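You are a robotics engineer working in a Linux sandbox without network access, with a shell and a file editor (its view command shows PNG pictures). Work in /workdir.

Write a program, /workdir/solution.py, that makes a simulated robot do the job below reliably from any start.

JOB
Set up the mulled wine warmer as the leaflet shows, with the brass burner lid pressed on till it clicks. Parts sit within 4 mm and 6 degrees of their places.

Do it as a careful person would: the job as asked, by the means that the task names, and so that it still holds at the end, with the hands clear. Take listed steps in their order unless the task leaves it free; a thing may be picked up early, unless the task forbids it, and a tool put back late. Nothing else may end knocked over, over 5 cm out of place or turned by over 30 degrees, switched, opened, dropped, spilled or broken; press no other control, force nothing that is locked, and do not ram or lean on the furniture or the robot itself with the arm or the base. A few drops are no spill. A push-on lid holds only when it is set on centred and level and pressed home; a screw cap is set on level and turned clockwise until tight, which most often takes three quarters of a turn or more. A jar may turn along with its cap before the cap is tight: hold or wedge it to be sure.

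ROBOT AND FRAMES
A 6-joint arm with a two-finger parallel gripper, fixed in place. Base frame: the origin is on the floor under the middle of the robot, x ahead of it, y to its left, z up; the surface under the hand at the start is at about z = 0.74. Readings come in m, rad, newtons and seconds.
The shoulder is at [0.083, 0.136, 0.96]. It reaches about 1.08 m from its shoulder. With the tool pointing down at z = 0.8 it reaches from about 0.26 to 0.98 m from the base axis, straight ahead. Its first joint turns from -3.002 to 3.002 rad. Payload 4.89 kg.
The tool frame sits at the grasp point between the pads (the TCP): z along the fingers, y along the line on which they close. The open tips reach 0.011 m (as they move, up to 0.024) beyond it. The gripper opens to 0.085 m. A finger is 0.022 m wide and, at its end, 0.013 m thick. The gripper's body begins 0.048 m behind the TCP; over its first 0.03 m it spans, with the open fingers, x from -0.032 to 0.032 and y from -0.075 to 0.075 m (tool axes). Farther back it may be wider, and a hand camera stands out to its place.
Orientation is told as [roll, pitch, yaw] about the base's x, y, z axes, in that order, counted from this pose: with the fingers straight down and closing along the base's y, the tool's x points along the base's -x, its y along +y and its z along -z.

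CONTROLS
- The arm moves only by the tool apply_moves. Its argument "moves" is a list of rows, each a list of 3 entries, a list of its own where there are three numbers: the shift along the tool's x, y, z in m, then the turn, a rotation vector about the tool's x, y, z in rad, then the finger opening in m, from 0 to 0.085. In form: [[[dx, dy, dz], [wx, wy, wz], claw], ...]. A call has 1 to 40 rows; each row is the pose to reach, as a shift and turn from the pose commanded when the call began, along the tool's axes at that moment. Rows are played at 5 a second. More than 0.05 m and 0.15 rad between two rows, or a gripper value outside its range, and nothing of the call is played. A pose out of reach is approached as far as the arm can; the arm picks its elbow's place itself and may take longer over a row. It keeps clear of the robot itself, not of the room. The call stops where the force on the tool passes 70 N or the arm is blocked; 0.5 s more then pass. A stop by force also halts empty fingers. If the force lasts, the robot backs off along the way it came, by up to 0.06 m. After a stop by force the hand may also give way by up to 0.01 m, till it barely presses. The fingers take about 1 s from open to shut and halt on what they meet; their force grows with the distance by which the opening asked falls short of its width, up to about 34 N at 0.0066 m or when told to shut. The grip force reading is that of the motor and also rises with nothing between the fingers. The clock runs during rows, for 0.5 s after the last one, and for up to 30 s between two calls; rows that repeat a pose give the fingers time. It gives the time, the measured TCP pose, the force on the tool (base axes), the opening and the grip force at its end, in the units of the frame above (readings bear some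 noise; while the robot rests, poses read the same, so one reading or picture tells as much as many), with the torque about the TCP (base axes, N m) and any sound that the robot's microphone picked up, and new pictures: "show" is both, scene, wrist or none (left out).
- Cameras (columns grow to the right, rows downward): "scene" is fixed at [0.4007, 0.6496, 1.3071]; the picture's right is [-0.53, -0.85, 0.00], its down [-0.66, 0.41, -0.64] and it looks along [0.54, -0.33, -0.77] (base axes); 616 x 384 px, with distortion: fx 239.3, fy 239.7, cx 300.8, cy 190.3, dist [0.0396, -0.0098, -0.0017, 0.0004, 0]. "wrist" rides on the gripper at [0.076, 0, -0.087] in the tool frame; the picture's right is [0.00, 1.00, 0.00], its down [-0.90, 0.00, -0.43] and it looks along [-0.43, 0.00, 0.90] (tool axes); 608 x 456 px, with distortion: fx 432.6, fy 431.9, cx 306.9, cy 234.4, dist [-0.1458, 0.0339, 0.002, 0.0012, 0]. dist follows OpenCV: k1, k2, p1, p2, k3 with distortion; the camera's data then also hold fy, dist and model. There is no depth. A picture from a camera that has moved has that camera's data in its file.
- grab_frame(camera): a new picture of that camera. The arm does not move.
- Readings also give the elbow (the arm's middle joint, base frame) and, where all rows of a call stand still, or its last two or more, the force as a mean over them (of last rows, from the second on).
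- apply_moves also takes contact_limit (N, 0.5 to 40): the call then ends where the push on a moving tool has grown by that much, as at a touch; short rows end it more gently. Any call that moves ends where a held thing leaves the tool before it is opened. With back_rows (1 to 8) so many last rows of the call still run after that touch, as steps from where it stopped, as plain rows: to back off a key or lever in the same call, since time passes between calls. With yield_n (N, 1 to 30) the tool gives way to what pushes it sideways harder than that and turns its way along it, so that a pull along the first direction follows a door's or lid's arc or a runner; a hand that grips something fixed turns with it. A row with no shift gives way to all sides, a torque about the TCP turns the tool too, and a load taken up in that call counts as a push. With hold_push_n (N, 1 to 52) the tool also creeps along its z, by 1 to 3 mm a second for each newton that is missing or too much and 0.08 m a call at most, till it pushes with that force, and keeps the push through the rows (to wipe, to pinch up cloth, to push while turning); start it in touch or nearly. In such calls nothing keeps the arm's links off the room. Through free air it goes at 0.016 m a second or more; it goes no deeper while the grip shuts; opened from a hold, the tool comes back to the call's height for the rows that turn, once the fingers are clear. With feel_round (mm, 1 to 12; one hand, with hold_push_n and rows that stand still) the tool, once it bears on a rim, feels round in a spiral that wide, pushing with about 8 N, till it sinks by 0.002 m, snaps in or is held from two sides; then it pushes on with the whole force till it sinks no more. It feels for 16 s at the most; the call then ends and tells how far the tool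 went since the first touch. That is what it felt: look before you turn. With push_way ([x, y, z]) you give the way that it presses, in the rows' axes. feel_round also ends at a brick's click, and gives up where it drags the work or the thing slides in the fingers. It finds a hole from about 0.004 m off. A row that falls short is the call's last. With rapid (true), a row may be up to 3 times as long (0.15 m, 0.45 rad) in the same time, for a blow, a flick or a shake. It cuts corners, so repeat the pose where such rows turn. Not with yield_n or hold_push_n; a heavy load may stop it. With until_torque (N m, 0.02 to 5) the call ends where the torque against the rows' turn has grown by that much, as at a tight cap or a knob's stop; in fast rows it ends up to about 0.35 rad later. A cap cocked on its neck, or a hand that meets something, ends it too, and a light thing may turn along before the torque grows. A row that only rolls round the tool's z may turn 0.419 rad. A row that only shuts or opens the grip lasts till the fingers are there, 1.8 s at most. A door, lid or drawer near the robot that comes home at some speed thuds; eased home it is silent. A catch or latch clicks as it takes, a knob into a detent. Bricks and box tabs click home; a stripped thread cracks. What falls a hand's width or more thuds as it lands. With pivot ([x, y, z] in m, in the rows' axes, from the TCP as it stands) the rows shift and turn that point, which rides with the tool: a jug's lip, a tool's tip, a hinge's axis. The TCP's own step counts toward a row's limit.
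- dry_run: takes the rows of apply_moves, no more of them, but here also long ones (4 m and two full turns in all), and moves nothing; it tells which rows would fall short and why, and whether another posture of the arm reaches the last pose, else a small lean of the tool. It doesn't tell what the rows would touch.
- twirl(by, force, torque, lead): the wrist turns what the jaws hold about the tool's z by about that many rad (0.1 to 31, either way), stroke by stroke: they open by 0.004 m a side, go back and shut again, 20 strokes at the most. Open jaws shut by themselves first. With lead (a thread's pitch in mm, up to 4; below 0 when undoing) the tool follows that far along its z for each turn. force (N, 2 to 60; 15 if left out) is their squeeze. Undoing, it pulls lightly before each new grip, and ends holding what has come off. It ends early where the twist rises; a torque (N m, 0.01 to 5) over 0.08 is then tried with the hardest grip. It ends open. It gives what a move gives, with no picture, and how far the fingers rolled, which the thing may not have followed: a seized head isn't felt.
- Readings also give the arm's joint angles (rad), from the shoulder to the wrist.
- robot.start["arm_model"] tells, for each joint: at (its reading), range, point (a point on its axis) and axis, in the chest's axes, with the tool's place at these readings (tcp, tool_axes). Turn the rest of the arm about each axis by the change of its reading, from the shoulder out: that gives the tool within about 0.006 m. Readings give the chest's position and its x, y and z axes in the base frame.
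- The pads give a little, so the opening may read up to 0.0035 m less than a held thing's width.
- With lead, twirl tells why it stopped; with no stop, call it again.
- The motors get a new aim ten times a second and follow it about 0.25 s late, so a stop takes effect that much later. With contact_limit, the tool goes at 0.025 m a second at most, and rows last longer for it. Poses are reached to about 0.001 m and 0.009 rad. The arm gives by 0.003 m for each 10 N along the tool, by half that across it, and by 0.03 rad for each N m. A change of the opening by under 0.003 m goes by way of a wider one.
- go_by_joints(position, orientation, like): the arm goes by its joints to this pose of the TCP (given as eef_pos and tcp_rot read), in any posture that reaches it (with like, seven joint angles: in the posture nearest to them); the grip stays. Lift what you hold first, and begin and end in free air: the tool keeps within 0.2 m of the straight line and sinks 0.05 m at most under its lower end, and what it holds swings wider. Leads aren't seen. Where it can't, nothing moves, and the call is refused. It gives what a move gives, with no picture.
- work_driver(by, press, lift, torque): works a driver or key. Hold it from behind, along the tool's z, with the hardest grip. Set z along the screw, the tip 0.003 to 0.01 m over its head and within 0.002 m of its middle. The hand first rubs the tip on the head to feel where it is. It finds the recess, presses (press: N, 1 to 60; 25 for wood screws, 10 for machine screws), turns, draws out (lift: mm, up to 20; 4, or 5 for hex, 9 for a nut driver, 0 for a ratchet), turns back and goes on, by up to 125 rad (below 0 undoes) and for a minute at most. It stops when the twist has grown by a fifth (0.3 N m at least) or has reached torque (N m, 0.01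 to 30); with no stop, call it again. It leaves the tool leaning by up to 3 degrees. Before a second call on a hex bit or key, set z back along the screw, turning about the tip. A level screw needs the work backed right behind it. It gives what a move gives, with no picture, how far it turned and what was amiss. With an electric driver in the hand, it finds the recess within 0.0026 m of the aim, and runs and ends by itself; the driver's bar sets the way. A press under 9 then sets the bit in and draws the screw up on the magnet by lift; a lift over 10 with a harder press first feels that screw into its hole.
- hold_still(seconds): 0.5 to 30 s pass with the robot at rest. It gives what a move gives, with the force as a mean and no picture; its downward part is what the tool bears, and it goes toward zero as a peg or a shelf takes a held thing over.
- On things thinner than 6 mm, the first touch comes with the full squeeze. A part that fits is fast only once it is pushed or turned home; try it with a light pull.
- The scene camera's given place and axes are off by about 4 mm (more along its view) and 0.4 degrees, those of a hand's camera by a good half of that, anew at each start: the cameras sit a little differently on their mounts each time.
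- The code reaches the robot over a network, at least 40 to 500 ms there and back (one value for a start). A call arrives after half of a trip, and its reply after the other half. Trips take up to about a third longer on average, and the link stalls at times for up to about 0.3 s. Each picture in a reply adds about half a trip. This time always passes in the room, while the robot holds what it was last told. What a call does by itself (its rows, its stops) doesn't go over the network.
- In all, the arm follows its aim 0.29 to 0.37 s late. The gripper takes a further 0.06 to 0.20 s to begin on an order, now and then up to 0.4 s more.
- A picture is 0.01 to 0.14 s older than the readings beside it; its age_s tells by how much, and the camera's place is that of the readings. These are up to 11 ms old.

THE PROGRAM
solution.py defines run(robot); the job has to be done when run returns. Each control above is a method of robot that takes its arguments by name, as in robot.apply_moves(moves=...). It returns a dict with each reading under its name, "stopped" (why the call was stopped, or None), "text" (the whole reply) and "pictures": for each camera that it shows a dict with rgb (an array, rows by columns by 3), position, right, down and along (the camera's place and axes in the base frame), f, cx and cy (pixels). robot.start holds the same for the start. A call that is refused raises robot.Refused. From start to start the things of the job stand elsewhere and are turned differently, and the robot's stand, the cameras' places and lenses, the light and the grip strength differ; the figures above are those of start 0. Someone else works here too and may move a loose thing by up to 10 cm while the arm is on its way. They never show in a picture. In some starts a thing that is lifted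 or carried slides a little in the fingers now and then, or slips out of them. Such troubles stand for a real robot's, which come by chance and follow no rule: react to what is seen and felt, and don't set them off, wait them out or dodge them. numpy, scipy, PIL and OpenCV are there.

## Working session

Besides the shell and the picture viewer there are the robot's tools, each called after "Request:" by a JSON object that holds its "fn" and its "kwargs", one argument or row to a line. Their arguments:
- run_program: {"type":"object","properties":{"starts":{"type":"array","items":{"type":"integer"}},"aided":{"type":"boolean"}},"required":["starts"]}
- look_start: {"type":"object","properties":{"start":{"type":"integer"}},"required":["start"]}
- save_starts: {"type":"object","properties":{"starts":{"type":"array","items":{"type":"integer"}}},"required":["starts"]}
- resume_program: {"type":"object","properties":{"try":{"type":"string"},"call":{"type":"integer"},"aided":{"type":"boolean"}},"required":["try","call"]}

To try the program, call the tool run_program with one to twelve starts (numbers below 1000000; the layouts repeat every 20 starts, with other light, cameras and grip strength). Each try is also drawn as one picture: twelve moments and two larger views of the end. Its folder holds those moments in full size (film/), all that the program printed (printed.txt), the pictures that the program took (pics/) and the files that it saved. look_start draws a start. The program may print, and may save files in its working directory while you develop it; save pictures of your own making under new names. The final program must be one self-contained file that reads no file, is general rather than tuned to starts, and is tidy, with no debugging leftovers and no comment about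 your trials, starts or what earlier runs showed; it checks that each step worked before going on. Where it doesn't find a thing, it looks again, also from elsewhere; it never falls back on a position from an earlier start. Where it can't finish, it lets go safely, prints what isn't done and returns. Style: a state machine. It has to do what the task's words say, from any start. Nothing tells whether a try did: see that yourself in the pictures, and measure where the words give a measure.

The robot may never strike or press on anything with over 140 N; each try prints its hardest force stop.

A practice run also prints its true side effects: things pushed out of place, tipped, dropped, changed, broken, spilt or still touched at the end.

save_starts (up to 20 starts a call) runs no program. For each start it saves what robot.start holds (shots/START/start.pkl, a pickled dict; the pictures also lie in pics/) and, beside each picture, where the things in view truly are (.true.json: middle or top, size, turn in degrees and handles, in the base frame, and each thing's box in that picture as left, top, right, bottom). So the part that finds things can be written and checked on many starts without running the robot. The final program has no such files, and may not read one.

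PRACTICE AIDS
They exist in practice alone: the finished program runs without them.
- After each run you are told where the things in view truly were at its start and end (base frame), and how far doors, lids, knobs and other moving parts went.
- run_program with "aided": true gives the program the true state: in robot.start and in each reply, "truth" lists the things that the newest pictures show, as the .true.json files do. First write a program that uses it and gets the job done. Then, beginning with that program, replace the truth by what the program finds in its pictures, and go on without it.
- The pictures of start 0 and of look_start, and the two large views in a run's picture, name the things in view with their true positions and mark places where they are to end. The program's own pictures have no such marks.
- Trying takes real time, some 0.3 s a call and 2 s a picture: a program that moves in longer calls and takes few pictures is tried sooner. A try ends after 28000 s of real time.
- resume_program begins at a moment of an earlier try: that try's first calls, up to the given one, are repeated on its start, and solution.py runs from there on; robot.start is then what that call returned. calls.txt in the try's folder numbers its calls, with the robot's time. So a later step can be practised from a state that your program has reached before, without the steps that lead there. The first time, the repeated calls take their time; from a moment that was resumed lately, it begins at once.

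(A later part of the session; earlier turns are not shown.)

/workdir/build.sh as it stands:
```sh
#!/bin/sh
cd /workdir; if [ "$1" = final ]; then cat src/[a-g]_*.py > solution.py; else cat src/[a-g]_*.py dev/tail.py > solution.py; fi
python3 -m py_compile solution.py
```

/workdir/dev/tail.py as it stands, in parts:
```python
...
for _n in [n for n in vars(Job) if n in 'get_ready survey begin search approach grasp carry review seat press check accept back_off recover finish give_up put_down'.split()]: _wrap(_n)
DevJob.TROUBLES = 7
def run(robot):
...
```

```bash
cd /workdir && cat src/f_plan.py; sed -n 1,260p src/g_job.py
```

```text
# ---------------------------------------------------------------- room to move

WAYS = np.vstack([circle(np.cos(up), np.sin(up), 120) for up in np.radians([-60, -30, 0, 30, 60])] + [-UP, UP])
BERTH = 0.02    # how far the hand and its load keep from other things on their way
PAD = 0.011     # the pads pinch this far beyond the tool's origin
HOUSING = lathe((0.035, -0.055), (0.06, -0.03), (0.06, 0.03), (0.035, 0.055))[::4]
KNUCKLES = box((-0.013, 0.013), (-0.076, 0.076), (-0.1, -0.024))
PALM = [lathe((0.039, -0.048), (0.039, -0.2))[::3],
        box((0.03, 0.097), (-0.016, 0.016), (-0.12, -0.077)),
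        box((-0.061, -0.03), (-0.025, 0.025), (-0.12, -0.074))]


def bodies(name, pose):
    return [apply(pose, piece) for piece in SHAPES[name].pieces]


def hand_bodies(pose, pieces):
    """The hand and the wrist, with further pieces that are given in the tool's frame."""
    return [apply(pose, piece) for piece in PALM + pieces] + [HOUSING + joint for joint in wrist_joints(pose)]


def fingers(opening):
    return [KNUCKLES, *finger_pieces(opening)]


def headroom(pose, pieces):
    """How far the hand stays over the table."""
    return np.vstack(hand_bodies(pose, pieces))[:, 2].min() - TABLE


class Room:
    """Things that stand about, each convex piece as how far it reaches in many directions."""

    def __init__(self, poses):
        self.extents = np.array([(apply(pose, piece) @ WAYS.T).max(0) for name, pose in poses.items()
                                 for piece in SHAPES[name].walls or SHAPES[name].pieces]).reshape(-1, len(WAYS))

    def gaps(self, pose, pieces):
        """The gap in each direction between each body of the hand and each of these things."""
        return np.array([(body @ WAYS.T).min(0) for body in hand_bodies(pose, pieces)])[:, None] - self.extents

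    def gap(self, pose, pieces):
        return self.gaps(pose, pieces).max(2).min(initial=1.0)

    def least_height(self, pose, pieces):
        """How low the hand may be, here and turned like this, to keep clear of these things and of the table."""
        lacks, rising = BERTH - self.gaps(pose, pieces), WAYS[:, 2] > 0
        lacks = lacks[lacks[..., WAYS[:, 2] == 0].min(2) > 0]
        return pose[2, 3] + (lacks[:, rising] / WAYS[rising, 2]).min(1).max(initial=BERTH + 0.005 - headroom(pose, pieces))

    def route(self, corners, pieces, lowest):
        """A way by these corners that is nowhere higher than it must be. It lingers at both ends, so as not to cut them."""
        start, goal = corners[0], corners[-1]
        poses = [start] + through(start, corners[1:])
        for _ in range(2):
            needs = maximum_filter([max(lowest, self.least_height(pose, pieces)) for pose in poses], 3)
            for end in (start, goal):
                needs = np.maximum(needs, [end[2, 3] - 1.5 * apart(place(pose), place(end)) for pose in poses])
            poses = [within_reach(shifted(pose, (z - pose[2, 3]) * UP)) for pose, z in zip(poses, needs)]
        legs = [through(leg[0], leg[1:], 0.045, 0.145) for leg in ([start, poses[0]], poses, [poses[-1], goal])]
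        return [pose for leg in legs for pose in leg + leg[-1:]]


def risk(poses, held):
    """How far and how high a way takes a held part."""
    feet = np.array([place(pose @ held) for pose in poses])
    return np.linalg.norm(np.diff(feet, axis=0), axis=1) @ (feet[1:, 2] - TABLE + 0.02)


def backed(pose, by):
    """The hand drawn back along its fingers."""
    return pose @ rigid([0, 0, -by])


def awkwardness(pose, gap):
    """What speaks against a pose of the hand: little room, a far roll, a stretched arm."""
    return (40 * max(0.0, 0.025 - gap) + 100 * max(0.0, 0.008 - gap) + 0.06 * wrist_roll(pose) ** 2
            + 10 * max(0.0, stretch(pose) - 0.95))


@dataclass
class Step:
    """One step of the leaflet."""
    part: str
    task: str
    base: str               # what the part rests on
    rise: float             # its underside over that of its base
    entry: float            # how far over its seat it still touches nothing
    pinch: tuple            # how high over its underside it is pinched, and how wide it is there
    waist: tuple            # the same, for a part that has tipped over
    lean: float             # how far the hand may lean at the seat
    squeeze: float = 0.0026  # how much narrower the fingers are asked to shut
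    touch: float = 3.5      # the push that tells of the seat, in newtons
    topples: tuple = ()     # a tilt from which it falls onto its underside

    @property
    def shape(self):
        return SHAPES[self.part]

    @property
    def turns(self):
        """The turns about the vertical at which the part may be set down."""
        return np.arange(0, 2 * np.pi - 0.01, self.shape.period or np.pi / 24)

    @property
    def probes(self):
        """Offsets from the seat at which to try it, one after the other."""
        shifts = [rigid(0.0015 * heading(way)) for way in np.radians([0, 180, 60, 240, 120, 300])]
        turns = [level(0 * UP, yaw) for yaw in (0.02, -0.02) if self.shape.period]
        return [np.eye(4), *shifts, *turns]

    @property
    def level(self):
        """The height of its underside over the table, once in its place."""
        return self.rise + sum(step.level for step in STEPS if step.part == self.base)

    def width(self, pose):
        return (self.waist if is_tipped(pose) else self.pinch)[1]

    def grasps(self, pose):
        """Poses of the hand that would grasp the part, each with what speaks against it."""
        if is_tipped(pose):
            yield from self.righting_grasps(pose)
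            return
        for lean in (0.0, 0.15, -0.15, 0.3, -0.3, 0.45, -0.45, 0.6, -0.6):
            for yaw in np.radians(np.arange(0, 360, 15)):
                for side, cost in self.pinches(wrap(yaw, np.pi)):
                    pinch = (self.pinch[0] + 0.008 * abs(lean)) * UP + side * heading(yaw + np.pi / 2)
                    cost += 2 * abs(lean) + (abs(lean) > self.lean + 0.01)
                    yield pose @ backed(hand_at(pinch, yaw, lean), PAD), cost

    def righting_grasps(self, pose):
        """The hand leans toward the part's top, and stands it up by leaning the other way."""
        height, width = self.waist
        yaws = bearing(pose[:3, 2]) + np.array([0, np.pi]) if is_lying(pose) else yaw_of(pose) + self.turns
        for yaw in yaws[::max(1, len(yaws) // 16)]:
            for lean in np.arange(-14, 13) * 0.075:
                hand = backed(hand_at(apply(pose, height * UP), yaw, lean), PAD)
                lift = max(0.0, 0.003 - headroom(hand, fingers(width)))
                hand = shifted(hand, lift * UP)
                held = self.squared(inverse(hand) @ pose)
                if lift < 0.01 and Room({self.part: pose}).gap(hand, []) > 0.002:
                    for rest in self.rests(held)[:1]:
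                        gains = tilt_of(rest) < tilt_of(pose) - 0.5
                        yield hand, lean ** 2 + lean_of(rest @ inverse(held)) ** 2 + 0.3 * (lean > 0) + 3 * (not gains)

    def squared(self, held):
        """A round part's pose in the hand, spun to have its y axis along the tool's."""
        return held if self.shape.period else held @ level(0 * UP, np.arctan2(-held[1, 0], held[1, 1]))

    def rests(self, held):
        """Poses over the origin in which the hand could leave the part on the table, the most upright first."""
        rests = []
        for tilt in sorted((0.0, *self.topples, *self.shape.tipped)):
            for sign in (1, -1):
                rest = self.shape.resting(sign * tilt, TABLE + 0.016 * (tilt in self.topples))
                hand = rest @ inverse(held)
                if lean_of(hand) < 1.25 and headroom(hand, fingers(self.waist[1])) > 0.001:
                    rests.append(rest)
                    break
        return rests

    def pinches(self, askew):
        """How far beside its middle the part may be pinched by a hand turned this much from its length.

        The kettle is pinched at its wall, best with a handle between the fingers and the camera.
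        """
        if self.part == "kettle":
            return [(side, abs(askew - np.sign(side) * np.pi / 4)) for side in (-0.059, 0.059) if abs(askew) < 0.8]
        if self.part == "cradle":
            return [(0.0, 0.6 * abs(askew))] if abs(askew) < 0.55 else []
        return [(0.0, 0.0)]


STEPS = [
    Step("cup", "the fuel cup in the stand's ring", "stand", 0.010, 0.011, (0.024, 0.0478), (0.021, 0.0478), 0.15),
    Step("lid", "the burner lid pressed onto the cup", "cup", 0.028, 0.011, (0.025, 0.0316), (0.005, 0.0545), 0.1,
         topples=(1.08,)),
    Step("kettle", "the kettle in the forks", "stand", 0.073, 0.028, (0.063, 0.0052), (0.063, 0.0052), 0.3,
         squeeze=0.0052, touch=6.0),
    Step("basket", "the spice basket in the kettle's ring", "kettle", 0.004, 0.011, (0.053, 0.0397), (0.03, 0.039), 0.45),
    Step("cradle", "the sugar cradle across the kettle", "kettle", 0.080, 0.022, (0.014, 0.0547), (0.008, 0.0547), 0.6,
         topples=(1.0,)),
    Step("loaf", "the sugar loaf in the cradle", "cradle", 0.003, 0.019, (0.052, 0.0405), (0.04, 0.042), 0.6,
         squeeze=0.0034),
]
# ---------------------------------------------------------------- the job

CERTAIN = 0.85          # a score that ends a search
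SURE = 0.7              # one that tells a thing from others at a distance
SEEN = 0.55             # one that confirms it where it is expected
HINT = 0.4              # one that is worth a closer look
HIGH = 1.16             # from here the hand surveys the table
FAR, NEAR = 0.19, 0.065  # from this far back the hand looks at a part before it grasps it
WIDE, NARROW = 0.024, 0.009  # how much wider than a part the fingers open to take it
LOOSE = 0.014           # and to leave it
PINCHED = (0.0003, 0.0002, 0.001, 0.003, 0.005, 0.005)
HANGING = (0.003, 0.003, 0.003, 0.04, 0.04, 0.04)
IN_PLACE = (0.005, 0.005, 1e-5, 1e-5, 1e-5, 0.003)


class Trouble(Exception):
    """A step went wrong; the machine goes on in the given state."""

    def __init__(self, what, state):
        super().__init__(what)
        self.state = state


class Job:
    """The state machine. Each state is a method that returns the next state."""

    TROUBLES = 12       # for each step

    def __init__(self, robot):
        self.robot = robot
        self.arm = Arm(robot)
        self.mount = np.zeros(6)
        self.poses = {}         # where things were seen last
        self.built = []         # the parts that are in their places
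        self.held = None        # the held part's pose in the tool's frame
        self.past_load = None   # a view in that frame, less what the part hides
        self.hand = None        # the pose that the hand is making for
        self.target = None      # and that for the held part
        self.before = None      # a view of the warmer without the part
        self.area = None        # the outline of what is known to be table
        self.failed = []        # poses of the hand that were tried for this part in vain
        self.mistaken = []      # sightings of it that a closer look didn't bear out
        self.reviewed = False   # whether the warmer was checked since
        self.troubles = 0

    @property
    def step(self):
        return STEPS[len(self.built)]

    @property
    def anchor(self):
        """The largest thing in sight that tells where the warmer is."""
        return "kettle" if "kettle" in self.built else "stand"

    def run(self, state):
        while state:
            try:
                state = state()
            except (Trouble, self.robot.Refused) as trouble:
                print(f"{trouble}.")
                self.troubles += 1
                state = getattr(trouble, "state", self.back_off) if self.troubles <= self.TROUBLES else self.give_up

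    # ------------------------------------------------------------ moving

    def room(self, *left_out):
        return Room({name: pose for name, pose in self.poses.items() if name not in left_out})

    def load(self):
        return [] if self.held is None else bodies(self.step.part, self.held)

    def outside(self, point):
        """How far a point lies beyond what is known to be table."""
        return 0.0 if self.area is None else max(0.0, -cv2.pointPolygonTest(self.area, tuple(point[:2]), True))

    def exposure(self, hand):
        """How far the hand or the wrist is out where there may be a wall."""
        return max(max(0.0, self.outside(point) - 0.08) * (apart(point, ARM_AXIS) > 0.45)
                   for point in (place(hand), wrist_joints(hand)[0]))

    def moved_freely(self, done):
        """Checks a move through free air."""
        if self.held is not None and not self.arm.holds:
            self.held = None
            raise Trouble(f"The {self.step.part} slipped out of the fingers", self.recover)
        if not done:
            raise Trouble("The arm didn't get where it was sent", self.back_off)

    def route(self, start, goal, via=()):
        """An empty hand keeps its height; a load is carried low."""
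        corners, pieces = [start, *via, within_reach(goal)], fingers(max(self.arm.claw, self.arm.opening))
        if self.held is None:
            return self.room().route(corners, pieces, max(start[2, 3], goal[2, 3], 1.12 * ("leaflet" not in self.poses)))
        return self.room(self.step.part).route(corners, pieces + self.load(), TABLE)

    def best_route(self, goal):
        """A load goes round things rather than over them, where that is the safer way."""
        start = self.arm.aim
        if self.held is None or apart(place(start), place(goal)) < 0.15:
            return self.route(start, goal)
        line, aside = path(start, goal), heading(bearing(place(goal) - place(start)) + np.pi / 2)
        vias = [shifted(line[len(line) * k // 3], by * aside) for k in (1, 2) for by in (-0.14, -0.07, 0.07, 0.14)]
        vias = [[]] + [[via] for via in vias if self.outside(place(via)) < 0.02 and reachable(via)]
        return min((self.route(start, goal, via) for via in vias), key=lambda poses: risk(poses, self.held))

    def travel(self, goal):
        """Goes to a pose over what stands about; where the arm can't, it comes back the way it went."""
        arm, start = self.arm, self.arm.aim
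        poses = self.best_route(goal)
        done = arm.play(poses, **(dict(contact_limit=15) if self.exposure(goal) > 0.02 else {}))
        if not done and (self.held is None or arm.holds):
            reached = np.argmin([np.abs(pose - arm.aim).max() for pose in poses])
            arm.play(through(arm.aim, poses[:reached][::-1] + [start]))
            self.failed.append(self.hand)
        self.moved_freely(done)

    def placing_hand(self, rise=0.0):
        return shifted(self.target @ inverse(self.held), rise * UP)

    def lower(self, entry):
        """Lines the part up over its target and lowers it till it bears; gives how high it stayed."""
        self.moved_freely(self.arm.land(self.placing_hand(entry)))
        self.arm.lift(-entry - 0.006, 0.0012, contact_limit=self.step.touch)
        self.moved_freely(True)
        return self.arm.pose[2, 3] - self.placing_hand()[2, 3]

    def let_go(self):
        self.poses[self.step.part] = self.target
        self.held = None
        self.arm.grip(self.arm.opening + LOOSE)

    def set_aside(self):
        """Leaves the part on the table, as nearly upright as the hold allows."""
        self.target = self.choose_spot()
        self.hand = self.placing_hand()
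        self.gauge_hold(self.look_from(self.placing_hand(0.04)))
        self.moved_freely(self.arm.move(self.placing_hand(0.014), 0.013))
        if not on_table(self.step.shape, self.target):
            self.moved_freely(self.arm.move(self.placing_hand(), 0.003))
        elif self.lower(0.01) > 0.008:
            self.arm.lift(0.03)
            raise Trouble(f"The {self.step.part} met something on the table", self.put_down)
        self.let_go()
        self.moved_freely(self.arm.move(within_reach(backed(self.arm.aim, 0.1)), 0.015))

    # ------------------------------------------------------------ seeing

    def look(self):
        picture = self.robot.grab_frame(camera="wrist")["pictures"]["wrist"]
        return View(picture, self.mount, self.arm.pose, self.arm.opening)

    def look_from(self, goal):
        self.travel(goal)
        return self.look()

    @staticmethod
    def lookouts(middle, turns, lean=0.22):
        """Poses from which the camera looks all round a point."""
        point = middle * min(1.0, 0.6 / apart(middle, 0 * UP))
        return [hand_at([*point[:2], HIGH], bearing(point) + np.radians(by), lean) for by in turns]

    def lookout_toward(self, spot):
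        """A pose for a better look at a doubtful spot, which stays near the stand."""
        middle = place(self.poses["stand"])
        way = bearing(spot - middle)
        point = middle + heading(way) * np.clip(apart(spot, middle) - 0.12, 0.0, 0.32)
        return hand_at([*point[:2], 1.08], way)

    def over_stand(self, z=1.09):
        """Two poses of the hand over the stand, its camera clear of the forks."""
        middle = place(self.poses["stand"])
        yaw = arm_bearing(middle)
        yaw += wrap(yaw_of(self.poses["stand"]) + np.pi / 2 - yaw, np.pi)
        return [hand_at([*middle[:2], z], yaw + by) for by in (0.0, -np.sign(yaw - arm_bearing(middle)) * 2.0)]

    def free_for(self, name):
        """Tells of places on the table whether a thing could stand there."""
        def allowed(spots):
            free = apart(spots, ARM_AXIS) < 1.15
            if "stand" in self.poses:
                free &= apart(spots, place(self.poses["stand"])) < 0.75
            for other, pose in self.poses.items():
                x, y, _ = np.moveaxis(apply(inverse(pose), spots), -1, 0)
                if other == "leaflet":
                    free &= (other == name) | (y < 0) | (abs(x + 0.134) > 0.22)
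                elif other != name and name != "stand":
                    free &= np.hypot(x, y) > 0.035
            return free
        return allowed

    def find(self, name, views):
        toward = place(self.poses["stand"]) if name == "leaflet" else None
        return best_of(sightings_in(views, SHAPES[name], self.free_for(name), toward=toward), SURE + 0.05)

    def seek(self, name, views, lookouts):
        """Finds a standing thing in the views, or else from one lookout after another."""
        lookouts, doubted = list(lookouts), []
        while True:
            found = self.find(name, views)
            if found and found.score >= SURE:
                self.poses[name] = found.pose
                return True
            if found and found.score > HINT and len(doubted) < 4 and "stand" in self.poses \
                    and all(apart(place(found.pose), spot) > 0.02 for spot in doubted):
                doubted.append(place(found.pose))
                views = [self.look_from(self.lookout_toward(doubted[-1]))]
            elif lookouts:
                views = [self.look_from(lookouts.pop(0))]
            else:
                return False

    def fallen(self, views, spot, reach):
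        """Sightings of the part near a spot, any way up, first on the table and then on the warmer."""
        step, middle, free = self.step, place(self.poses["stand"]), self.free_for(self.step.part)
        known = [body for name, pose in self.poses.items() for body in bodies(name, pose)]
        searches = [([view.past(known) for view in views], lambda spots: free(spots) & (apart(spots, spot) < reach), 0.0)]
        if reach < 0.2 and apart(spot, middle) < reach + 0.11:
            heights = dict.fromkeys([round(step.level, 2), 0.01, *(0.08, 0.15) * ("kettle" in self.built)])
            searches += [(views, lambda spots: apart(spots, middle) < 0.11, height) for height in heights]
        for (seen_in, allowed, height), tilt in product(searches, (0.0, *step.shape.tipped)):
            if tilt < 2 or height < 0.02:
                for found in sightings_in(seen_in, step.shape, allowed, tilt, TABLE + height,
                                          PERCHED if height else ON_TABLE):
                    new = not (height and self.before) \
                        or agreement(self.before, step.shape, found.pose, True)[0] < found.score - 0.25
                    if new and all(travelled(step.part, found.pose, pose) > 0.008 for pose in self.mistaken):
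                        yield found

    def examine(self, spot, reach):
        """Looks closely at a spot from two sides; tells whether the part was found there."""
        middle, room = place(self.poses["stand"]), self.room()
        if apart(spot, middle) < 0.14:
            hands = self.over_stand()
        else:
            hands = []
            for yaw in bearing(spot - [*self.area.mean((0, 1)), 0.0]) + np.array([-0.7, 0.7]):
                point = spot - heading(yaw) * max(0.03, self.outside(spot))
                hands.append(max((within_reach(hand_at([*point[:2], z], yaw)) for z in (0.96, 1.01, 1.06, 1.11)),
                                 key=lambda hand: min(room.gap(hand, fingers(OPEN)), 0.05)))
        views = [self.look_from(hand) for hand in hands]
        found = best_of(self.fallen(views, spot, reach), CERTAIN)
        if found and HINT < found.score < CERTAIN:
            tilted = settle(self.step.shape, found.pose, views, PERCHED, (12, 8, 5, 3, 2, 2), colours=True)
            found = tilted if tilted.score > found.score + 0.12 else found
        if found and found.score >= SEEN:
            self.poses[self.step.part] = found.pose
        return self.step.part in self.poses

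    def in_place(self, pose, enough):
        """Looks from above whether the part sits level in its seat, near this pose."""
        step = self.step
        views = map(self.look_from, self.over_stand(max(0.96, pose[2, 3] + step.pinch[0] + 0.15)))
        found = best_of((settle(step.shape, pose, [view], ON_TABLE, (8, 5, 3, 2, 2)) for view in views), SURE)
        if found.score < enough or travelled(step.part, self.seat_pose(), found.pose) > 0.004:
            return False
        self.poses[step.part] = found.pose
        return True

    def follow(self, view, earlier=()):
        """Finds the part afresh in a near view; tells whether it is still where it was."""
```

```bash
cd /workdir && sed -n 261,600p src/g_job.py
```

```text
        name, shape = self.step.part, self.step.shape
        found = best_of(sightings_near(view, shape, self.poses[name], freedom(shape, self.poses[name])), SURE)
        if found.score < SEEN:
            self.failed.append(self.hand)
            self.mistaken += [self.poses[name]] * (not on_table(shape, self.poses[name]))
            raise Trouble(f"The {name} isn't where it was", self.search)
        stayed = travelled(name, self.poses[name], found.pose) < (0.003 if earlier else 0.012)
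        if stayed:
            found = settle(shape, found.pose, [view, *earlier], freedom(shape, found.pose))
        self.poses[name] = found.pose
        return stayed

    def gauge_hold(self, view):
        """Looks whether the part has slid down between the fingers, or the kettle has swung."""
        name, shape, near, down = self.step.part, self.step.shape, view.from_hand(), -view.hand[2, :3]
        if name == "kettle":
            found = settle(shape, self.held, [near], HANGING, (4, 3, 2, 2))
            if found.score < SURE:
                guesses = [nudge([0, 0, by, 0, swing, 0]) @ self.held for swing in (0, 0.2, -0.2) for by in (0, 0.008)]
                other = best_of((settle(shape, guess, [near], HANGING, (20, 13, 8, 5, 3, 2, 2)) for guess in guesses),
                                SURE + 0.05)
                found = other if other.score > found.score + 0.1 else found
            if found.score > HINT:
                self.held = found.pose
        else:
            guesses = [shifted(self.held, by * down) for by in np.arange(-0.006, 0.0121, 0.0015)]
            found = best_of((settle(shape, guess, [near], PINCHED, (3, 2, 2)) for guess in guesses), 1.0)
            slid = (place(found.pose) - place(self.held)) @ down
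            if found.score > SEEN and abs(slid) > 0.0015:
                self.held = shifted(self.held, slid * down)
        self.poses[name] = view.hand @ self.held
        self.past_load = near.past(self.load())

    def look_past_load(self, name):
        """A view of a thing from a point that is low and on the way to the seat."""
        view, points = self.past_load, apply(self.poses[name], SHAPES[name].corners)
        here, over, room = self.arm.aim, self.placing_hand(self.step.entry + 0.02), self.room(self.step.part)
        rated = []
        for shift in box(*[np.arange(-5, 6) * 0.04] * 2, (0.0, 0.04, 0.09, 0.15)):
            hand = shifted(over, shift)
            if reachable(hand) and self.outside(place(hand @ self.held)) < 0.03:
                seen = view.index(view.project(points, hand @ view.pose))[2].mean()
                way = apart(place(here), place(hand)) + np.linalg.norm(shift)
                rated.append((2 * max(0.0, 0.5 - seen) + 0.5 * way + shift[2], hand))
        roomy = (pair for pair in sorted(rated, key=lambda pair: pair[0])
                 if room.gap(pair[1], fingers(self.arm.opening) + self.load()) > BERTH)

        def cost(pair):
            return pair[0] + 10 * risk(self.route(here, pair[1]) + self.route(pair[1], over), self.held)
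        view = self.look_from(min(islice(roomy, 10), key=cost, default=(0.0, shifted(over, 0.15 * UP)))[1])
        self.gauge_hold(view)
        return view.past(bodies(self.step.part, self.poses[self.step.part]))

    # ------------------------------------------------------------ choosing

    def choose_grasp(self):
        """The hand's pose at the part, and how wide it opens: less where room is scarce."""
        step, pose, room = self.step, self.poses[self.step.part], self.room(self.step.part)
        best = (np.inf, None)
        for (hand, cost), spare in product(step.grasps(pose), (WIDE, NARROW)):
            above, claw = backed(hand, NEAR), step.width(pose) + spare
            cost += self.doubt(hand) + 20 * self.exposure(above) + 0.8 * (spare == NARROW)
            if cost + awkwardness(above, 1.0) < best[0] and reachable(hand) and reachable(above):
                load = bodies(step.part, inverse(hand) @ pose)
                coming = [within_reach(backed(hand, by)) for by in (0.0, 0.02, 0.045, 0.075, 0.11, 0.15, FAR)]
                leaving = [within_reach(shifted(backed(hand, 0.045), z * UP)) for z in (0.0, 0.04, 0.08, 0.12)]
                gap = min([room.gap(pose, fingers(claw)) for pose in coming]
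                          + [room.gap(pose, fingers(claw) + load) for pose in leaving])
                if gap > 0.001 and cost + awkwardness(above, gap) < best[0]:
                    best = (cost + awkwardness(above, gap), (hand, claw))
        if best[1] is None:
            raise Trouble(f"There is no room to grasp the {step.part}", self.search)
        return best[1]

    def doubt(self, hand):
        """How often a pose like this one has failed."""
        return sum(np.abs(hand - other).max() < 0.2 for other in self.failed if other is not None)

    def seat_pose(self):
        """Where the part belongs: on the middle of its base, turned like the stand."""
        stand = self.poses["stand"]
        x, y, _ = apply(inverse(stand), place(self.poses[self.step.base]))
        return stand @ rigid([x, 0.0 if self.step.part == "cradle" else y, self.step.level])

    def choose_turn(self):
        """The part on its seat, turned so as to leave the hand most room."""
        step, loose = self.step, fingers(self.arm.opening + LOOSE)
        around, under = self.room(step.part, *self.built), self.room(step.part)
        best = (np.inf, None)
        for yaw in step.turns:
            target = self.seat_pose() @ level(0 * UP, yaw)
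            hand = target @ inverse(self.held)
            gap = min(under.gap(hand, [KNUCKLES]), *(around.gap(shifted(hand, z * UP), loose) for z in (0, 0.04, 0.08)))
            upright = step.part != "lid" or lean_of(hand) < 0.1
            if gap > 0.004 and upright and reachable(hand) and awkwardness(hand, gap) < best[0]:
                best = (awkwardness(hand, gap), target)
        if best[1] is None:
            raise Trouble(f"The {step.part} needs another hold", self.put_down)
        return best[1]

    def choose_spot(self):
        """The part on a free spot of the table, near by, where it is easy to grasp anew."""
        step, room, here = self.step, self.room(self.step.part), self.arm.aim
        spots = [spot for spot in grid(0.5, 0.05) + place(self.poses["stand"]) * [1, 1, 0] if not self.outside(spot)]
        best = (np.inf, None)
        for rank, rest in enumerate(step.rests(self.held)):
            for spot, yaw in product(spots, np.arange(12) * np.pi / 6):
                target = level(spot, yaw) @ rest
                hand = target @ inverse(self.held)
                above = backed(hand, 0.1)
                cost = (3 * rank + apart(spot, place(here)) + 0.1 * abs(wrist_roll(hand) - wrist_roll(here))
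                        + 20 * self.exposure(above) + 10 * max(0.0, stretch(hand) - 0.85) + self.doubt(hand))
                if cost < best[0] and reachable(hand) and reachable(above):
                    gap = min(room.gap(hand, fingers(OPEN) + self.load()), room.gap(above, fingers(OPEN)))
                    cost += awkwardness(hand, gap - 0.025)
                    if gap > 0.005 and cost < best[0]:
                        best = (cost, target)
        if best[1] is None:
            raise Trouble(f"There is no room to put the {step.part} down", self.back_off)
        return best[1]

    # ------------------------------------------------------------ states

    def get_ready(self):
        self.arm.unfold()
        return self.survey

    def survey(self):
        """Finds the stand, gauges the hand's camera on it, and finds all the rest."""
        self.poses.clear()
        scene = View(self.robot.grab_frame(camera="scene")["pictures"]["scene"])
        if not self.seek("stand", [scene], self.lookouts(place(self.arm.pose), (0, 60, 120, -60, -120))):
            raise Trouble("The stand wasn't found", self.survey)
        middle = place(self.poses["stand"])
        views = [self.look_from(pose) for pose in self.lookouts(middle, (70, 20, -30, -80, -130))]
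        found = best_of((found for view in views[1:] if (found := self.find("stand", [view]))), CERTAIN)
        if not found or found.score < SEEN:
            raise Trouble("The stand isn't where it seemed to be", self.survey)
        self.poses["stand"], = fit([(SHAPES["stand"], found.pose, views)], ON_TABLE, (9, 6, 4, 3, 2), self.mount)
        middle = place(self.poses["stand"])
        more = self.lookouts(middle, (-100, -50, 0, 50, 100, 150), 0.4) + self.lookouts(middle, (150, 50, -50, -150), 0)
        for name in ("leaflet", "kettle", "cup", "lid", "basket", "loaf", "cradle"):
            self.seek(name, views, more)
        near = [self.look_from(hand_at([*middle[:2], 1.0], bearing(middle) + by)) for by in (-1.6, 1.4)]
        stand, = fit([(SHAPES["stand"], self.poses["stand"], views + near)], ON_TABLE, (5, 4, 3, 2, 2), self.mount)
        if min(agreement(view, SHAPES["stand"], stand)[0] for view in near) < SURE:
            raise Trouble("The stand has moved", self.survey)
        self.poses["stand"] = stand
        self.area = cv2.convexHull(np.float32([place(pose)[:2] for pose in self.poses.values()]))
        return self.begin

    def begin(self):
        """Starts on a step."""
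        self.failed, self.mistaken, self.reviewed, self.troubles = [], [], False, 0
        self.before = self.look_from(self.over_stand()[0])
        return self.approach

    def search(self):
        """Looks for the part where it was last, then all over the table."""
        name, middle = self.step.part, place(self.poses["stand"])
        last = self.poses.pop(name, None)
        self.arm.claw = OPEN
        if not any(self.examine(*spot) for spot in self.likely_spots(middle if last is None else place(last))):
            self.mistaken.clear()
            self.troubles += 3
            raise Trouble(f"The {name} wasn't found", self.search)
        if name != "lid" and travelled(name, self.seat_pose(), self.poses[name]) < 0.008 and self.in_place(self.seat_pose(), SURE):
            return self.accept
        return self.review if on_table(self.step.shape, self.poses[name]) and not self.reviewed else self.approach

    def likely_spots(self, last):
        """Spots to be examined, each with how far around it; the hand looks about for them as they are needed."""
        middle, doubted = place(self.poses["stand"]), []
        yield last, 0.16
        for lookout in self.lookouts(middle, (-30, -80, 20, -130, 70, 120)) + self.lookouts(middle, (180, 60, -60), 0):
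            for found in sorted(self.fallen([self.look_from(lookout)], middle, 0.75), key=lambda found: -found.score)[:2]:
                spot = place(found.pose)
                if found.score > HINT + self.outside(spot) and all(apart(spot, other) > 0.06 for other in doubted):
                    doubted.append(spot)
                    yield spot, 0.08
        yield middle, 0.16

    def review(self):
        """After a mishap, looks whether the warmer has shifted and whether its topmost part is still in place."""
        views = [self.look_from(hand) for hand in self.over_stand()]
        shape, pose = SHAPES[self.anchor], self.poses[self.anchor]
        found = best_of((found for view in views for found in sightings_near(view, shape, pose, ON_TABLE)), SURE)
        found = settle(shape, found.pose, views)
        if found.score >= SEEN and travelled(self.anchor, pose, found.pose) > 0.0015:
            for name in ["stand", *self.built]:
                self.poses[name] = found.pose @ inverse(pose) @ self.poses[name]
        if self.built:
            top = self.built.pop()
            if not self.in_place(self.poses[top], SEEN):
                self.before = None
                raise Trouble(f"The {top} is out of its place", self.search)
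            self.built.append(top)
        self.reviewed = True
        return self.approach

    def approach(self):
        """Brings the open hand just over the part, checking twice where the part is."""
        step = self.step
        if step.part not in self.poses:
            return self.search
        self.arm.claw = OPEN
        self.hand, claw = self.choose_grasp()
        view = self.look_from(backed(self.hand, FAR))
        if not self.realign(view):
            raise Trouble(f"The {step.part} has moved", self.approach)
        self.arm.claw = claw
        self.moved_freely(self.arm.move(backed(self.hand, NEAR)))
        if not self.realign(self.look(), [view]):
            raise Trouble(f"The {step.part} has moved", self.approach)
        return self.grasp

    def realign(self, view, earlier=()):
        """Takes the grasp along with the part; a round part's spin tells nothing."""
        before = self.poses[self.step.part]
        stayed = self.follow(view, earlier)
        after = self.poses[self.step.part]
        if not self.step.shape.period:
            after = after @ level(0 * UP, yaw_of(inverse(after) @ before))
        self.hand = after @ inverse(before) @ self.hand
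        return stayed

    def grasp(self):
        """Lowers the fingers round the part, shuts them gently and lifts it a little."""
        step, arm, pose, claw = self.step, self.arm, self.poses[self.step.part], self.arm.claw
        if not arm.land(self.hand, step=0.005, contact_limit=5):
            self.failed.append(self.hand)
            raise Trouble(f"The fingers didn't get round the {step.part}", self.back_off)
        found = settle(step.shape, pose, [self.look()], freedom(step.shape, pose), (8, 5, 3, 2))
        if found.score < 0.35 or travelled(step.part, pose, found.pose) > 0.004:
            raise Trouble(f"The {step.part} isn't between the fingers", self.back_off)
        arm.grip(step.width(pose) - step.squeeze)
        if not arm.holds or arm.opening > step.width(pose) + 0.003:
            arm.grip(claw)
            self.failed.append(self.hand)
            raise Trouble(f"The fingers didn't shut on the {step.part} as they should", self.back_off)
        self.held = step.squared(inverse(arm.pose) @ pose)
        self.held[1, 3] -= place(inverse(arm.pose) @ self.hand)[1]
        self.moved_freely(arm.move(backed(arm.aim, 0.045), 0.012))
        self.gauge_hold(self.look())
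        return self.carry if on_table(step.shape, pose) and not is_tipped(pose) else self.put_down

    def put_down(self):
        """Sets the part on the table, to take a better hold of it."""
        self.set_aside()
        raise Trouble(f"The {self.step.part} was set down for a new hold", self.search)

    def carry(self):
        """Carries the part to a point near its seat, and looks whether the warmer is still where it was."""
        self.target = self.choose_turn()
        name, pose = self.anchor, self.poses[self.anchor]
        found = settle(SHAPES[name], pose, [self.look_past_load(name)], IN_PLACE)
        if (found.score < HINT or travelled(name, pose, found.pose) > 0.003) and not self.reviewed:
            raise Trouble(f"The {name} isn't where it was", self.put_down)
        return self.seat

    def seat(self):
        """Lowers the part into its seat; where it stays on the rim, tries again a little to each side."""
        step = self.step
        self.target = middle = self.choose_turn()
        self.travel(self.placing_hand(step.entry + 0.02))
        self.moved_freely(self.arm.move(self.placing_hand(step.entry + 0.004), 0.008))
        self.arm.grip(0.0)
        for offset in step.probes:
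            self.gauge_hold(self.look())
            self.target = middle @ offset
            short = self.lower(step.entry)
            if -0.0055 < short < (0.0048 if step.part == "lid" else 0.0035):
                return self.press if step.part == "lid" else self.check
            self.moved_freely(self.arm.lift(max(0.004, step.entry - short), 0.005))
        self.moved_freely(self.arm.lift(0.02))
        self.reviewed = False
        raise Trouble(f"The {step.part} didn't go into its seat", self.put_down)

    def press(self):
        """Presses the lid home till it clicks."""
        arm = self.arm
        arm.heard = ""
        arm.play([arm.aim] * 15, hold_push_n=45)
        arm.unload()
        if not arm.heard:
            arm.lift(0.03, 0.005)
            raise Trouble("The lid didn't click", self.carry)
        return self.check

    def check(self):
        """Lets go and looks whether the part sits where it belongs."""
        step, seat = self.step, self.target
        self.let_go()
        self.moved_freely(self.arm.lift(0.07))
        self.arm.claw = OPEN
        if not self.in_place(seat, SEEN) and step.part != "lid":
            self.reviewed = False
            raise Trouble(f"The {step.part} isn't seen in its place", self.search)
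        return self.accept

    def accept(self):
        self.built.append(self.step.part)
        return self.begin if len(self.built) < len(STEPS) else self.finish

    def back_off(self):
        self.arm.move(within_reach(backed(self.arm.aim, NEAR)), 0.013, contact_limit=15)
        self.moved_freely(True)
        return self.survey if self.area is None else self.approach if self.held is None else self.carry

    def recover(self):
        """Takes the hand up and away from a part that has fallen."""
        self.poses[self.step.part] = level([*place(self.arm.pose)[:2], TABLE])
        self.reviewed = False
        self.arm.grip(self.arm.opening + LOOSE)
        self.arm.move(within_reach(shifted(backed(self.arm.aim, 0.08), 0.04 * UP)), 0.02)
        return self.search

    def finish(self):
        self.arm.lift(0.02)
        print("The mulled wine warmer is set up.")

    def give_up(self):
        """Puts down what the hand holds, clears the work and tells what is left to do."""
        try:
            if self.held is not None:
                self.set_aside()
            self.arm.lift(max(0.0, 1.05 - self.arm.aim[2, 3]), contact_limit=10)
        except (Trouble, self.robot.Refused) as trouble:
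            print(f"{trouble}.")
        print("Not done: " + "; ".join(step.task for step in STEPS[len(self.built):]) + ".")


def run(robot):
    job = Job(robot)
    job.run(job.get_ready)
```

```bash
cd /workdir && sed -i 's/^INDUCE = .*/INDUCE = dict(cup=0, lid=0, kettle=0, basket=0, cradle=0, loaf=0)/; s/^DevJob.TROUBLES = 7/DevJob.TROUBLES = 10/' dev/tail.py && ./build.sh && cat lg.sh dev/dr.py dev/sm.py
```

```text
#!/bin/sh
# usage: lg.sh run from_pattern nlines
sed -n "/$2/,\$p" /workdir/runs/$1/log.txt | grep -E "==|!!|HELD|FOLLOW|CHECKED|contact|hold_push|STOP|HEARD|SHORT|NOTE|INDUCED|LANDED|FOUND" | sed -E 's/the force on the tool changed.*//; s/apply_moves //; s/ cpu [0-9]+//; s/ r=\[[^]]*\]//; s/ +/ /g; s/\.0 / /g' | cut -c1-190 | head -${3:-40}
import sys,re,glob
for run in sorted(glob.glob('/workdir/runs/'+sys.argv[1]+'_*')):
    L=open(run+'/log.txt').read().split('\n');print('#',run.split('_')[-1]);line=None
    for l in L:
        m=re.match(r' +INDUCED (\w+) \[(.*?)\].*from stand (\d+)',l)
        if m or ('slipped out' in l):
            if line: print(line)
            line=f"  {m[1]} z{float(m[2].split()[2])-740:.0f} d{m[3]}" if m else '  REAL '+l.split()[3]
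        elif line:
            if 'LANDED' in l: line+=' ->'+re.sub(r'.*foot',' foot',l)
            elif l.startswith('!!') and 'induced' not in l: line+=' ['+re.sub(r'^(The \w+|There is) ','',l[11:])[:22]+']'
            elif 'NOTE' in l: line+=' {'+l.split('[')[0].split()[-1]+' moved}'
            elif l.startswith('== accept'): print(line,'OK');line=None
            elif l.startswith('== give_up'): print(line,'FAILED');line=None
        elif l.startswith('!!'): print('  ',l)
        elif 'Traceback' in l or 'Error' in l: print(l)
    if line: print(line,'...')
import sys,re,glob
for run in sorted(glob.glob('/workdir/runs/'+sys.argv[1]+'_*')):
    L=open(run+'/log.txt').read().split('\n');out=[];part=None;n=0;state=None;low=[]
    for i,l in enumerate(L):
        m=re.match(r'== (\w+) (\w+)',l)
        if m:
            if state=='seat' and n>1: out.append(f'{part}:{n}probes')
            state,part=m[1],m[2];n=0
        if state=='seat' and 'contact_limit' in l: n+=1
        if 'HELD' in l and 'NEW' in l and 'kettle' not in l: out.append(f'{part}:NEW')
        if l.startswith('!!'): out.append('['+l[11:45]+']')
        if 'NOTE' in l: out.append(l.strip()[11:])
        if 'SHORT' in l: out.append('short')
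        if re.search('HELD|FOLLOW|CHECKED',l):
            for k in range(i-1,i-4,-1):
                m=re.match(r' +settle (\w+) \d ([\d.]+)',L[k])
                if m and k==i-1 and float(m[2])<.6: low.append(f'{l.split()[0][0]}{m[1][:3]}{m[2][1:]}')
    print(run.split('_')[-1],' '.join(out),'| low:',' '.join(low))
```

Request:
{"fn": "run_program", "kwargs": {
  "starts": [40,41,43,47,48,51,52,55],
  "aided": true
}}

```text
start 40: the program ran to its end; ended at 541 s after 241 calls; force stops 0; side effects: none; picture: runs/024_start40/film.png
truly, at the start (base frame, m): iron warmer stand middle [0.527, 0.148, 0.825], turned 91.0 degrees; fuel cup middle [0.633, -0.074, 0.757], turned 119.0 degrees; copper kettle middle [0.571, 0.544, 0.784], turned 140.0 degrees; spice basket middle [0.543, 0.0, 0.769], turned 68.0 degrees; sugar cradle middle [0.69, -0.226, 0.748], turned -43.0 degrees; sugar loaf middle [0.713, 0.119, 0.791], turned -86.0 degrees; brass burner lid middle [0.399, 0.03, 0.751], turned 148.0 degrees
truly, at the end (base frame, m): iron warmer stand middle [0.527, 0.148, 0.825], turned 91.0 degrees; fuel cup middle [0.526, 0.149, 0.767], turned -168.0 degrees; copper kettle middle [0.528, 0.148, 0.857], turned 91.0 degrees; spice basket middle [0.528, 0.149, 0.846], turned 157.0 degrees; sugar cradle middle [0.526, 0.149, 0.902], turned 91.0 degrees; sugar loaf middle [0.527, 0.148, 0.947], turned -79.0 degrees
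The kettle has moved.
row 4 steps farther than a row can; nothing moved.
The basket was set down for a new hold.
The mulled wine warmer is set up.

start 41: the program ran to its end; ended at 469 s after 216 calls; force stops 0; side effects: none; picture: runs/024_start41/film.png
truly, at the start (base frame, m): iron warmer stand middle [0.675, 0.204, 0.825], turned 5.0 degrees; fuel cup middle [0.5, -0.049, 0.757], turned -176.0 degrees; copper kettle middle [0.632, 0.425, 0.784], turned -146.0 degrees; spice basket middle [0.694, -0.223, 0.769], turned 88.0 degrees; sugar cradle middle [0.73, 0.01, 0.748], turned -73.0 degrees; sugar loaf middle [0.78, -0.228, 0.791], turned 175.0 degrees; brass burner lid middle [0.615, -0.189, 0.751], turned -120.0 degrees; leaflet middle [0.925, 0.092, 0.873], turned -87.0 degrees
truly, at the end (base frame, m): iron warmer stand middle [0.675, 0.204, 0.825], turned 5.0 degrees; fuel cup middle [0.676, 0.205, 0.767], turned -106.0 degrees; copper kettle middle [0.676, 0.204, 0.857], turned -175.0 degrees; spice basket middle [0.676, 0.205, 0.846], turned 121.0 degrees; sugar cradle middle [0.677, 0.205, 0.902], turned 5.0 degrees; sugar loaf middle [0.678, 0.205, 0.947], turned -151.0 degrees; leaflet middle [0.925, 0.092, 0.873], turned -87.0 degrees
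The lid has moved.
The lid has moved.
The lid slipped out of the fingers.
The mulled wine warmer is set up.

start 43: the program ran to its end; ended at 401 s after 192 calls; force stops 0; side effects: none; picture: runs/024_start43/film.png
truly, at the start (base frame, m): iron warmer stand middle [0.78, -0.106, 0.825], turned 23.0 degrees; fuel cup middle [0.609, -0.47, 0.757], turned -48.0 degrees; copper kettle middle [0.933, -0.202, 0.784], turned -137.0 degrees; spice basket middle [0.42, -0.52, 0.769], turned -175.0 degrees; sugar cradle middle [0.549, -0.268, 0.748], turned 54.0 degrees; sugar loaf middle [0.622, -0.58, 0.791], turned 50.0 degrees; brass burner lid middle [0.772, -0.336, 0.751], turned -82.0 degrees
truly, at the end (base frame, m): iron warmer stand middle [0.781, -0.106, 0.825], turned 23.0 degrees; fuel cup middle [0.782, -0.107, 0.767], turned -13.0 degrees; copper kettle middle [0.78, -0.107, 0.857], turned -157.0 degrees; spice basket middle [0.779, -0.107, 0.846], turned -123.0 degrees; sugar cradle middle [0.78, -0.107, 0.902], turned -157.0 degrees; sugar loaf middle [0.78, -0.107, 0.947], turned 81.0 degrees
The cradle has moved.
The cradle has moved.
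The mulled wine warmer is set up.

start 47: the program ran to its end; ended at 472 s after 245 calls; force stops 0; side effects: none; picture: runs/024_start47/film.png
truly, at the start (base frame, m): iron warmer stand middle [0.599, -0.243, 0.825], turned 70.0 degrees; fuel cup middle [0.405, -0.305, 0.757], turned -53.0 degrees; copper kettle middle [0.845, -0.135, 0.784], turned 112.0 degrees; spice basket middle [0.504, -0.611, 0.769], turned -162.0 degrees; sugar cradle middle [0.603, -0.509, 0.748], turned -168.0 degrees; sugar loaf middle [0.483, -0.708, 0.791], turned 50.0 degrees; brass burner lid middle [0.263, -0.465, 0.751], turned 55.0 degrees
truly, at the end (base frame, m): iron warmer stand middle [0.6, -0.243, 0.825], turned 70.0 degrees; copper kettle middle [0.6, -0.243, 0.857], turned 70.0 degrees; spice basket middle [0.601, -0.244, 0.846], turned -159.0 degrees; sugar cradle middle [0.601, -0.242, 0.902], turned 70.0 degrees; sugar loaf middle [0.601, -0.243, 0.947], turned 92.0 degrees
The mulled wine warmer is set up.

start 48: the program ran to its end; ended at 375 s after 183 calls; force stops 0; side effects: none; picture: runs/024_start48/film.png
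truly, at the start (base frame, m): iron warmer stand middle [0.51, -0.363, 0.825], turned 142.0 degrees; fuel cup middle [0.463, -0.659, 0.757], turned 147.0 degrees; copper kettle middle [0.807, -0.331, 0.784], turned 34.0 degrees; spice basket middle [0.523, -0.727, 0.769], turned 101.0 degrees; sugar cradle middle [0.599, -0.545, 0.748], turned -105.0 degrees; sugar loaf middle [0.587, -0.775, 0.791], turned -93.0 degrees; brass burner lid middle [0.346, -0.564, 0.751], turned -138.0 degrees
truly, at the end (base frame, m): iron warmer stand middle [0.51, -0.363, 0.825], turned 142.0 degrees; copper kettle middle [0.51, -0.364, 0.857], turned -38.0 degrees; spice basket middle [0.511, -0.363, 0.846], turned 109.0 degrees; sugar cradle middle [0.512, -0.364, 0.902], turned -38.0 degrees; sugar loaf middle [0.511, -0.365, 0.947], turned -87.0 degrees
The mulled wine warmer is set up.

start 51: the program ran to its end; ended at 364 s after 159 calls; force stops 0; side effects: none; picture: runs/024_start51/film.png
truly, at the start (base frame, m): iron warmer stand middle [0.501, -0.247, 0.825], turned 154.0 degrees; fuel cup middle [0.709, -0.247, 0.757], turned 58.0 degrees; copper kettle middle [0.778, -0.076, 0.784], turned -2.0 degrees; spice basket middle [0.406, -0.375, 0.769], turned 105.0 degrees; sugar cradle middle [0.44, -0.617, 0.748], turned -106.0 degrees; sugar loaf middle [0.543, -0.48, 0.791], turned -33.0 degrees; brass burner lid middle [0.672, -0.343, 0.751], turned -91.0 degrees
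truly, at the end (base frame, m): iron warmer stand middle [0.501, -0.247, 0.825], turned 154.0 degrees; fuel cup middle [0.501, -0.247, 0.767], turned 46.0 degrees; copper kettle middle [0.778, -0.076, 0.784], turned -2.0 degrees; spice basket middle [0.406, -0.375, 0.769], turned 105.0 degrees; sugar cradle middle [0.44, -0.617, 0.748], turned -106.0 degrees; sugar loaf middle [0.543, -0.48, 0.791], turned -33.0 degrees; brass burner lid middle [0.7, -0.396, 0.751], turned -53.0 degrees; leaflet middle [0.85, -0.542, 0.873], turned -138.0 degrees
The cup has moved.
The lid slipped out of the fingers.
The lid has moved.
The lid has moved.
The lid has moved.
The lid has moved.
The lid has moved.
The lid has moved.
The lid has moved.
The lid has moved.
The lid has moved.
The lid was set down for a new hold.
Not done: the burner lid pressed onto the cup; the kettle in the forks; the spice basket in the kettle's ring; the sugar cradle across the kettle; the sugar loaf in the cradle.

start 52: the program ran to its end; ended at 440 s after 211 calls; force stops 0; side effects: none; picture: runs/024_start52/film.png
truly, at the start (base frame, m): iron warmer stand middle [0.596, 0.26, 0.825], turned -87.0 degrees; fuel cup middle [0.532, -0.082, 0.757], turned -64.0 degrees; copper kettle middle [0.55, 0.494, 0.784], turned 9.0 degrees; spice basket middle [0.646, -0.128, 0.769], turned -76.0 degrees; sugar cradle middle [0.44, 0.084, 0.748], turned -179.0 degrees; sugar loaf middle [0.636, 0.064, 0.791], turned 166.0 degrees; brass burner lid middle [0.472, 0.193, 0.751], turned 39.0 degrees; leaflet middle [0.93, 0.202, 0.873], turned -88.0 degrees
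truly, at the end (base frame, m): iron warmer stand middle [0.596, 0.26, 0.825], turned -87.0 degrees; fuel cup middle [0.596, 0.258, 0.767], turned 5.0 degrees; copper kettle middle [0.596, 0.259, 0.857], turned -87.0 degrees; spice basket middle [0.595, 0.259, 0.846], turned -75.0 degrees; sugar cradle middle [0.596, 0.26, 0.902], turned -87.0 degrees; sugar loaf middle [0.597, 0.26, 0.947], turned -151.0 degrees; leaflet middle [0.93, 0.202, 0.873], turned -88.0 degrees
The basket slipped out of the fingers.
The mulled wine warmer is set up.

start 55: the program ran to its end; ended at 475 s after 218 calls; force stops 0; side effects: none; picture: runs/024_start55/film.png
truly, at the start (base frame, m): iron warmer stand middle [0.474, 0.075, 0.825], turned 97.0 degrees; fuel cup middle [0.77, -0.22, 0.757], turned 55.0 degrees; copper kettle middle [0.621, 0.311, 0.784], turned -12.0 degrees; spice basket middle [0.506, -0.259, 0.769], turned 95.0 degrees; sugar cradle middle [0.626, -0.051, 0.748], turned 83.0 degrees; sugar loaf middle [0.653, -0.229, 0.791], turned -6.0 degrees; brass burner lid middle [0.457, -0.119, 0.751], turned -125.0 degrees
truly, at the end (base frame, m): iron warmer stand middle [0.474, 0.075, 0.825], turned 97.0 degrees; fuel cup middle [0.474, 0.076, 0.767], turned 41.0 degrees; copper kettle middle [0.474, 0.075, 0.857], turned -83.0 degrees; spice basket middle [0.475, 0.074, 0.846], turned 109.0 degrees; sugar cradle middle [0.474, 0.074, 0.902], turned 97.0 degrees; sugar loaf middle [0.474, 0.075, 0.947], turned 18.0 degrees
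row 3 steps farther than a row can; nothing moved.
The lid isn't between the fingers.
The lid has moved.
The mulled wine warmer is set up.
```

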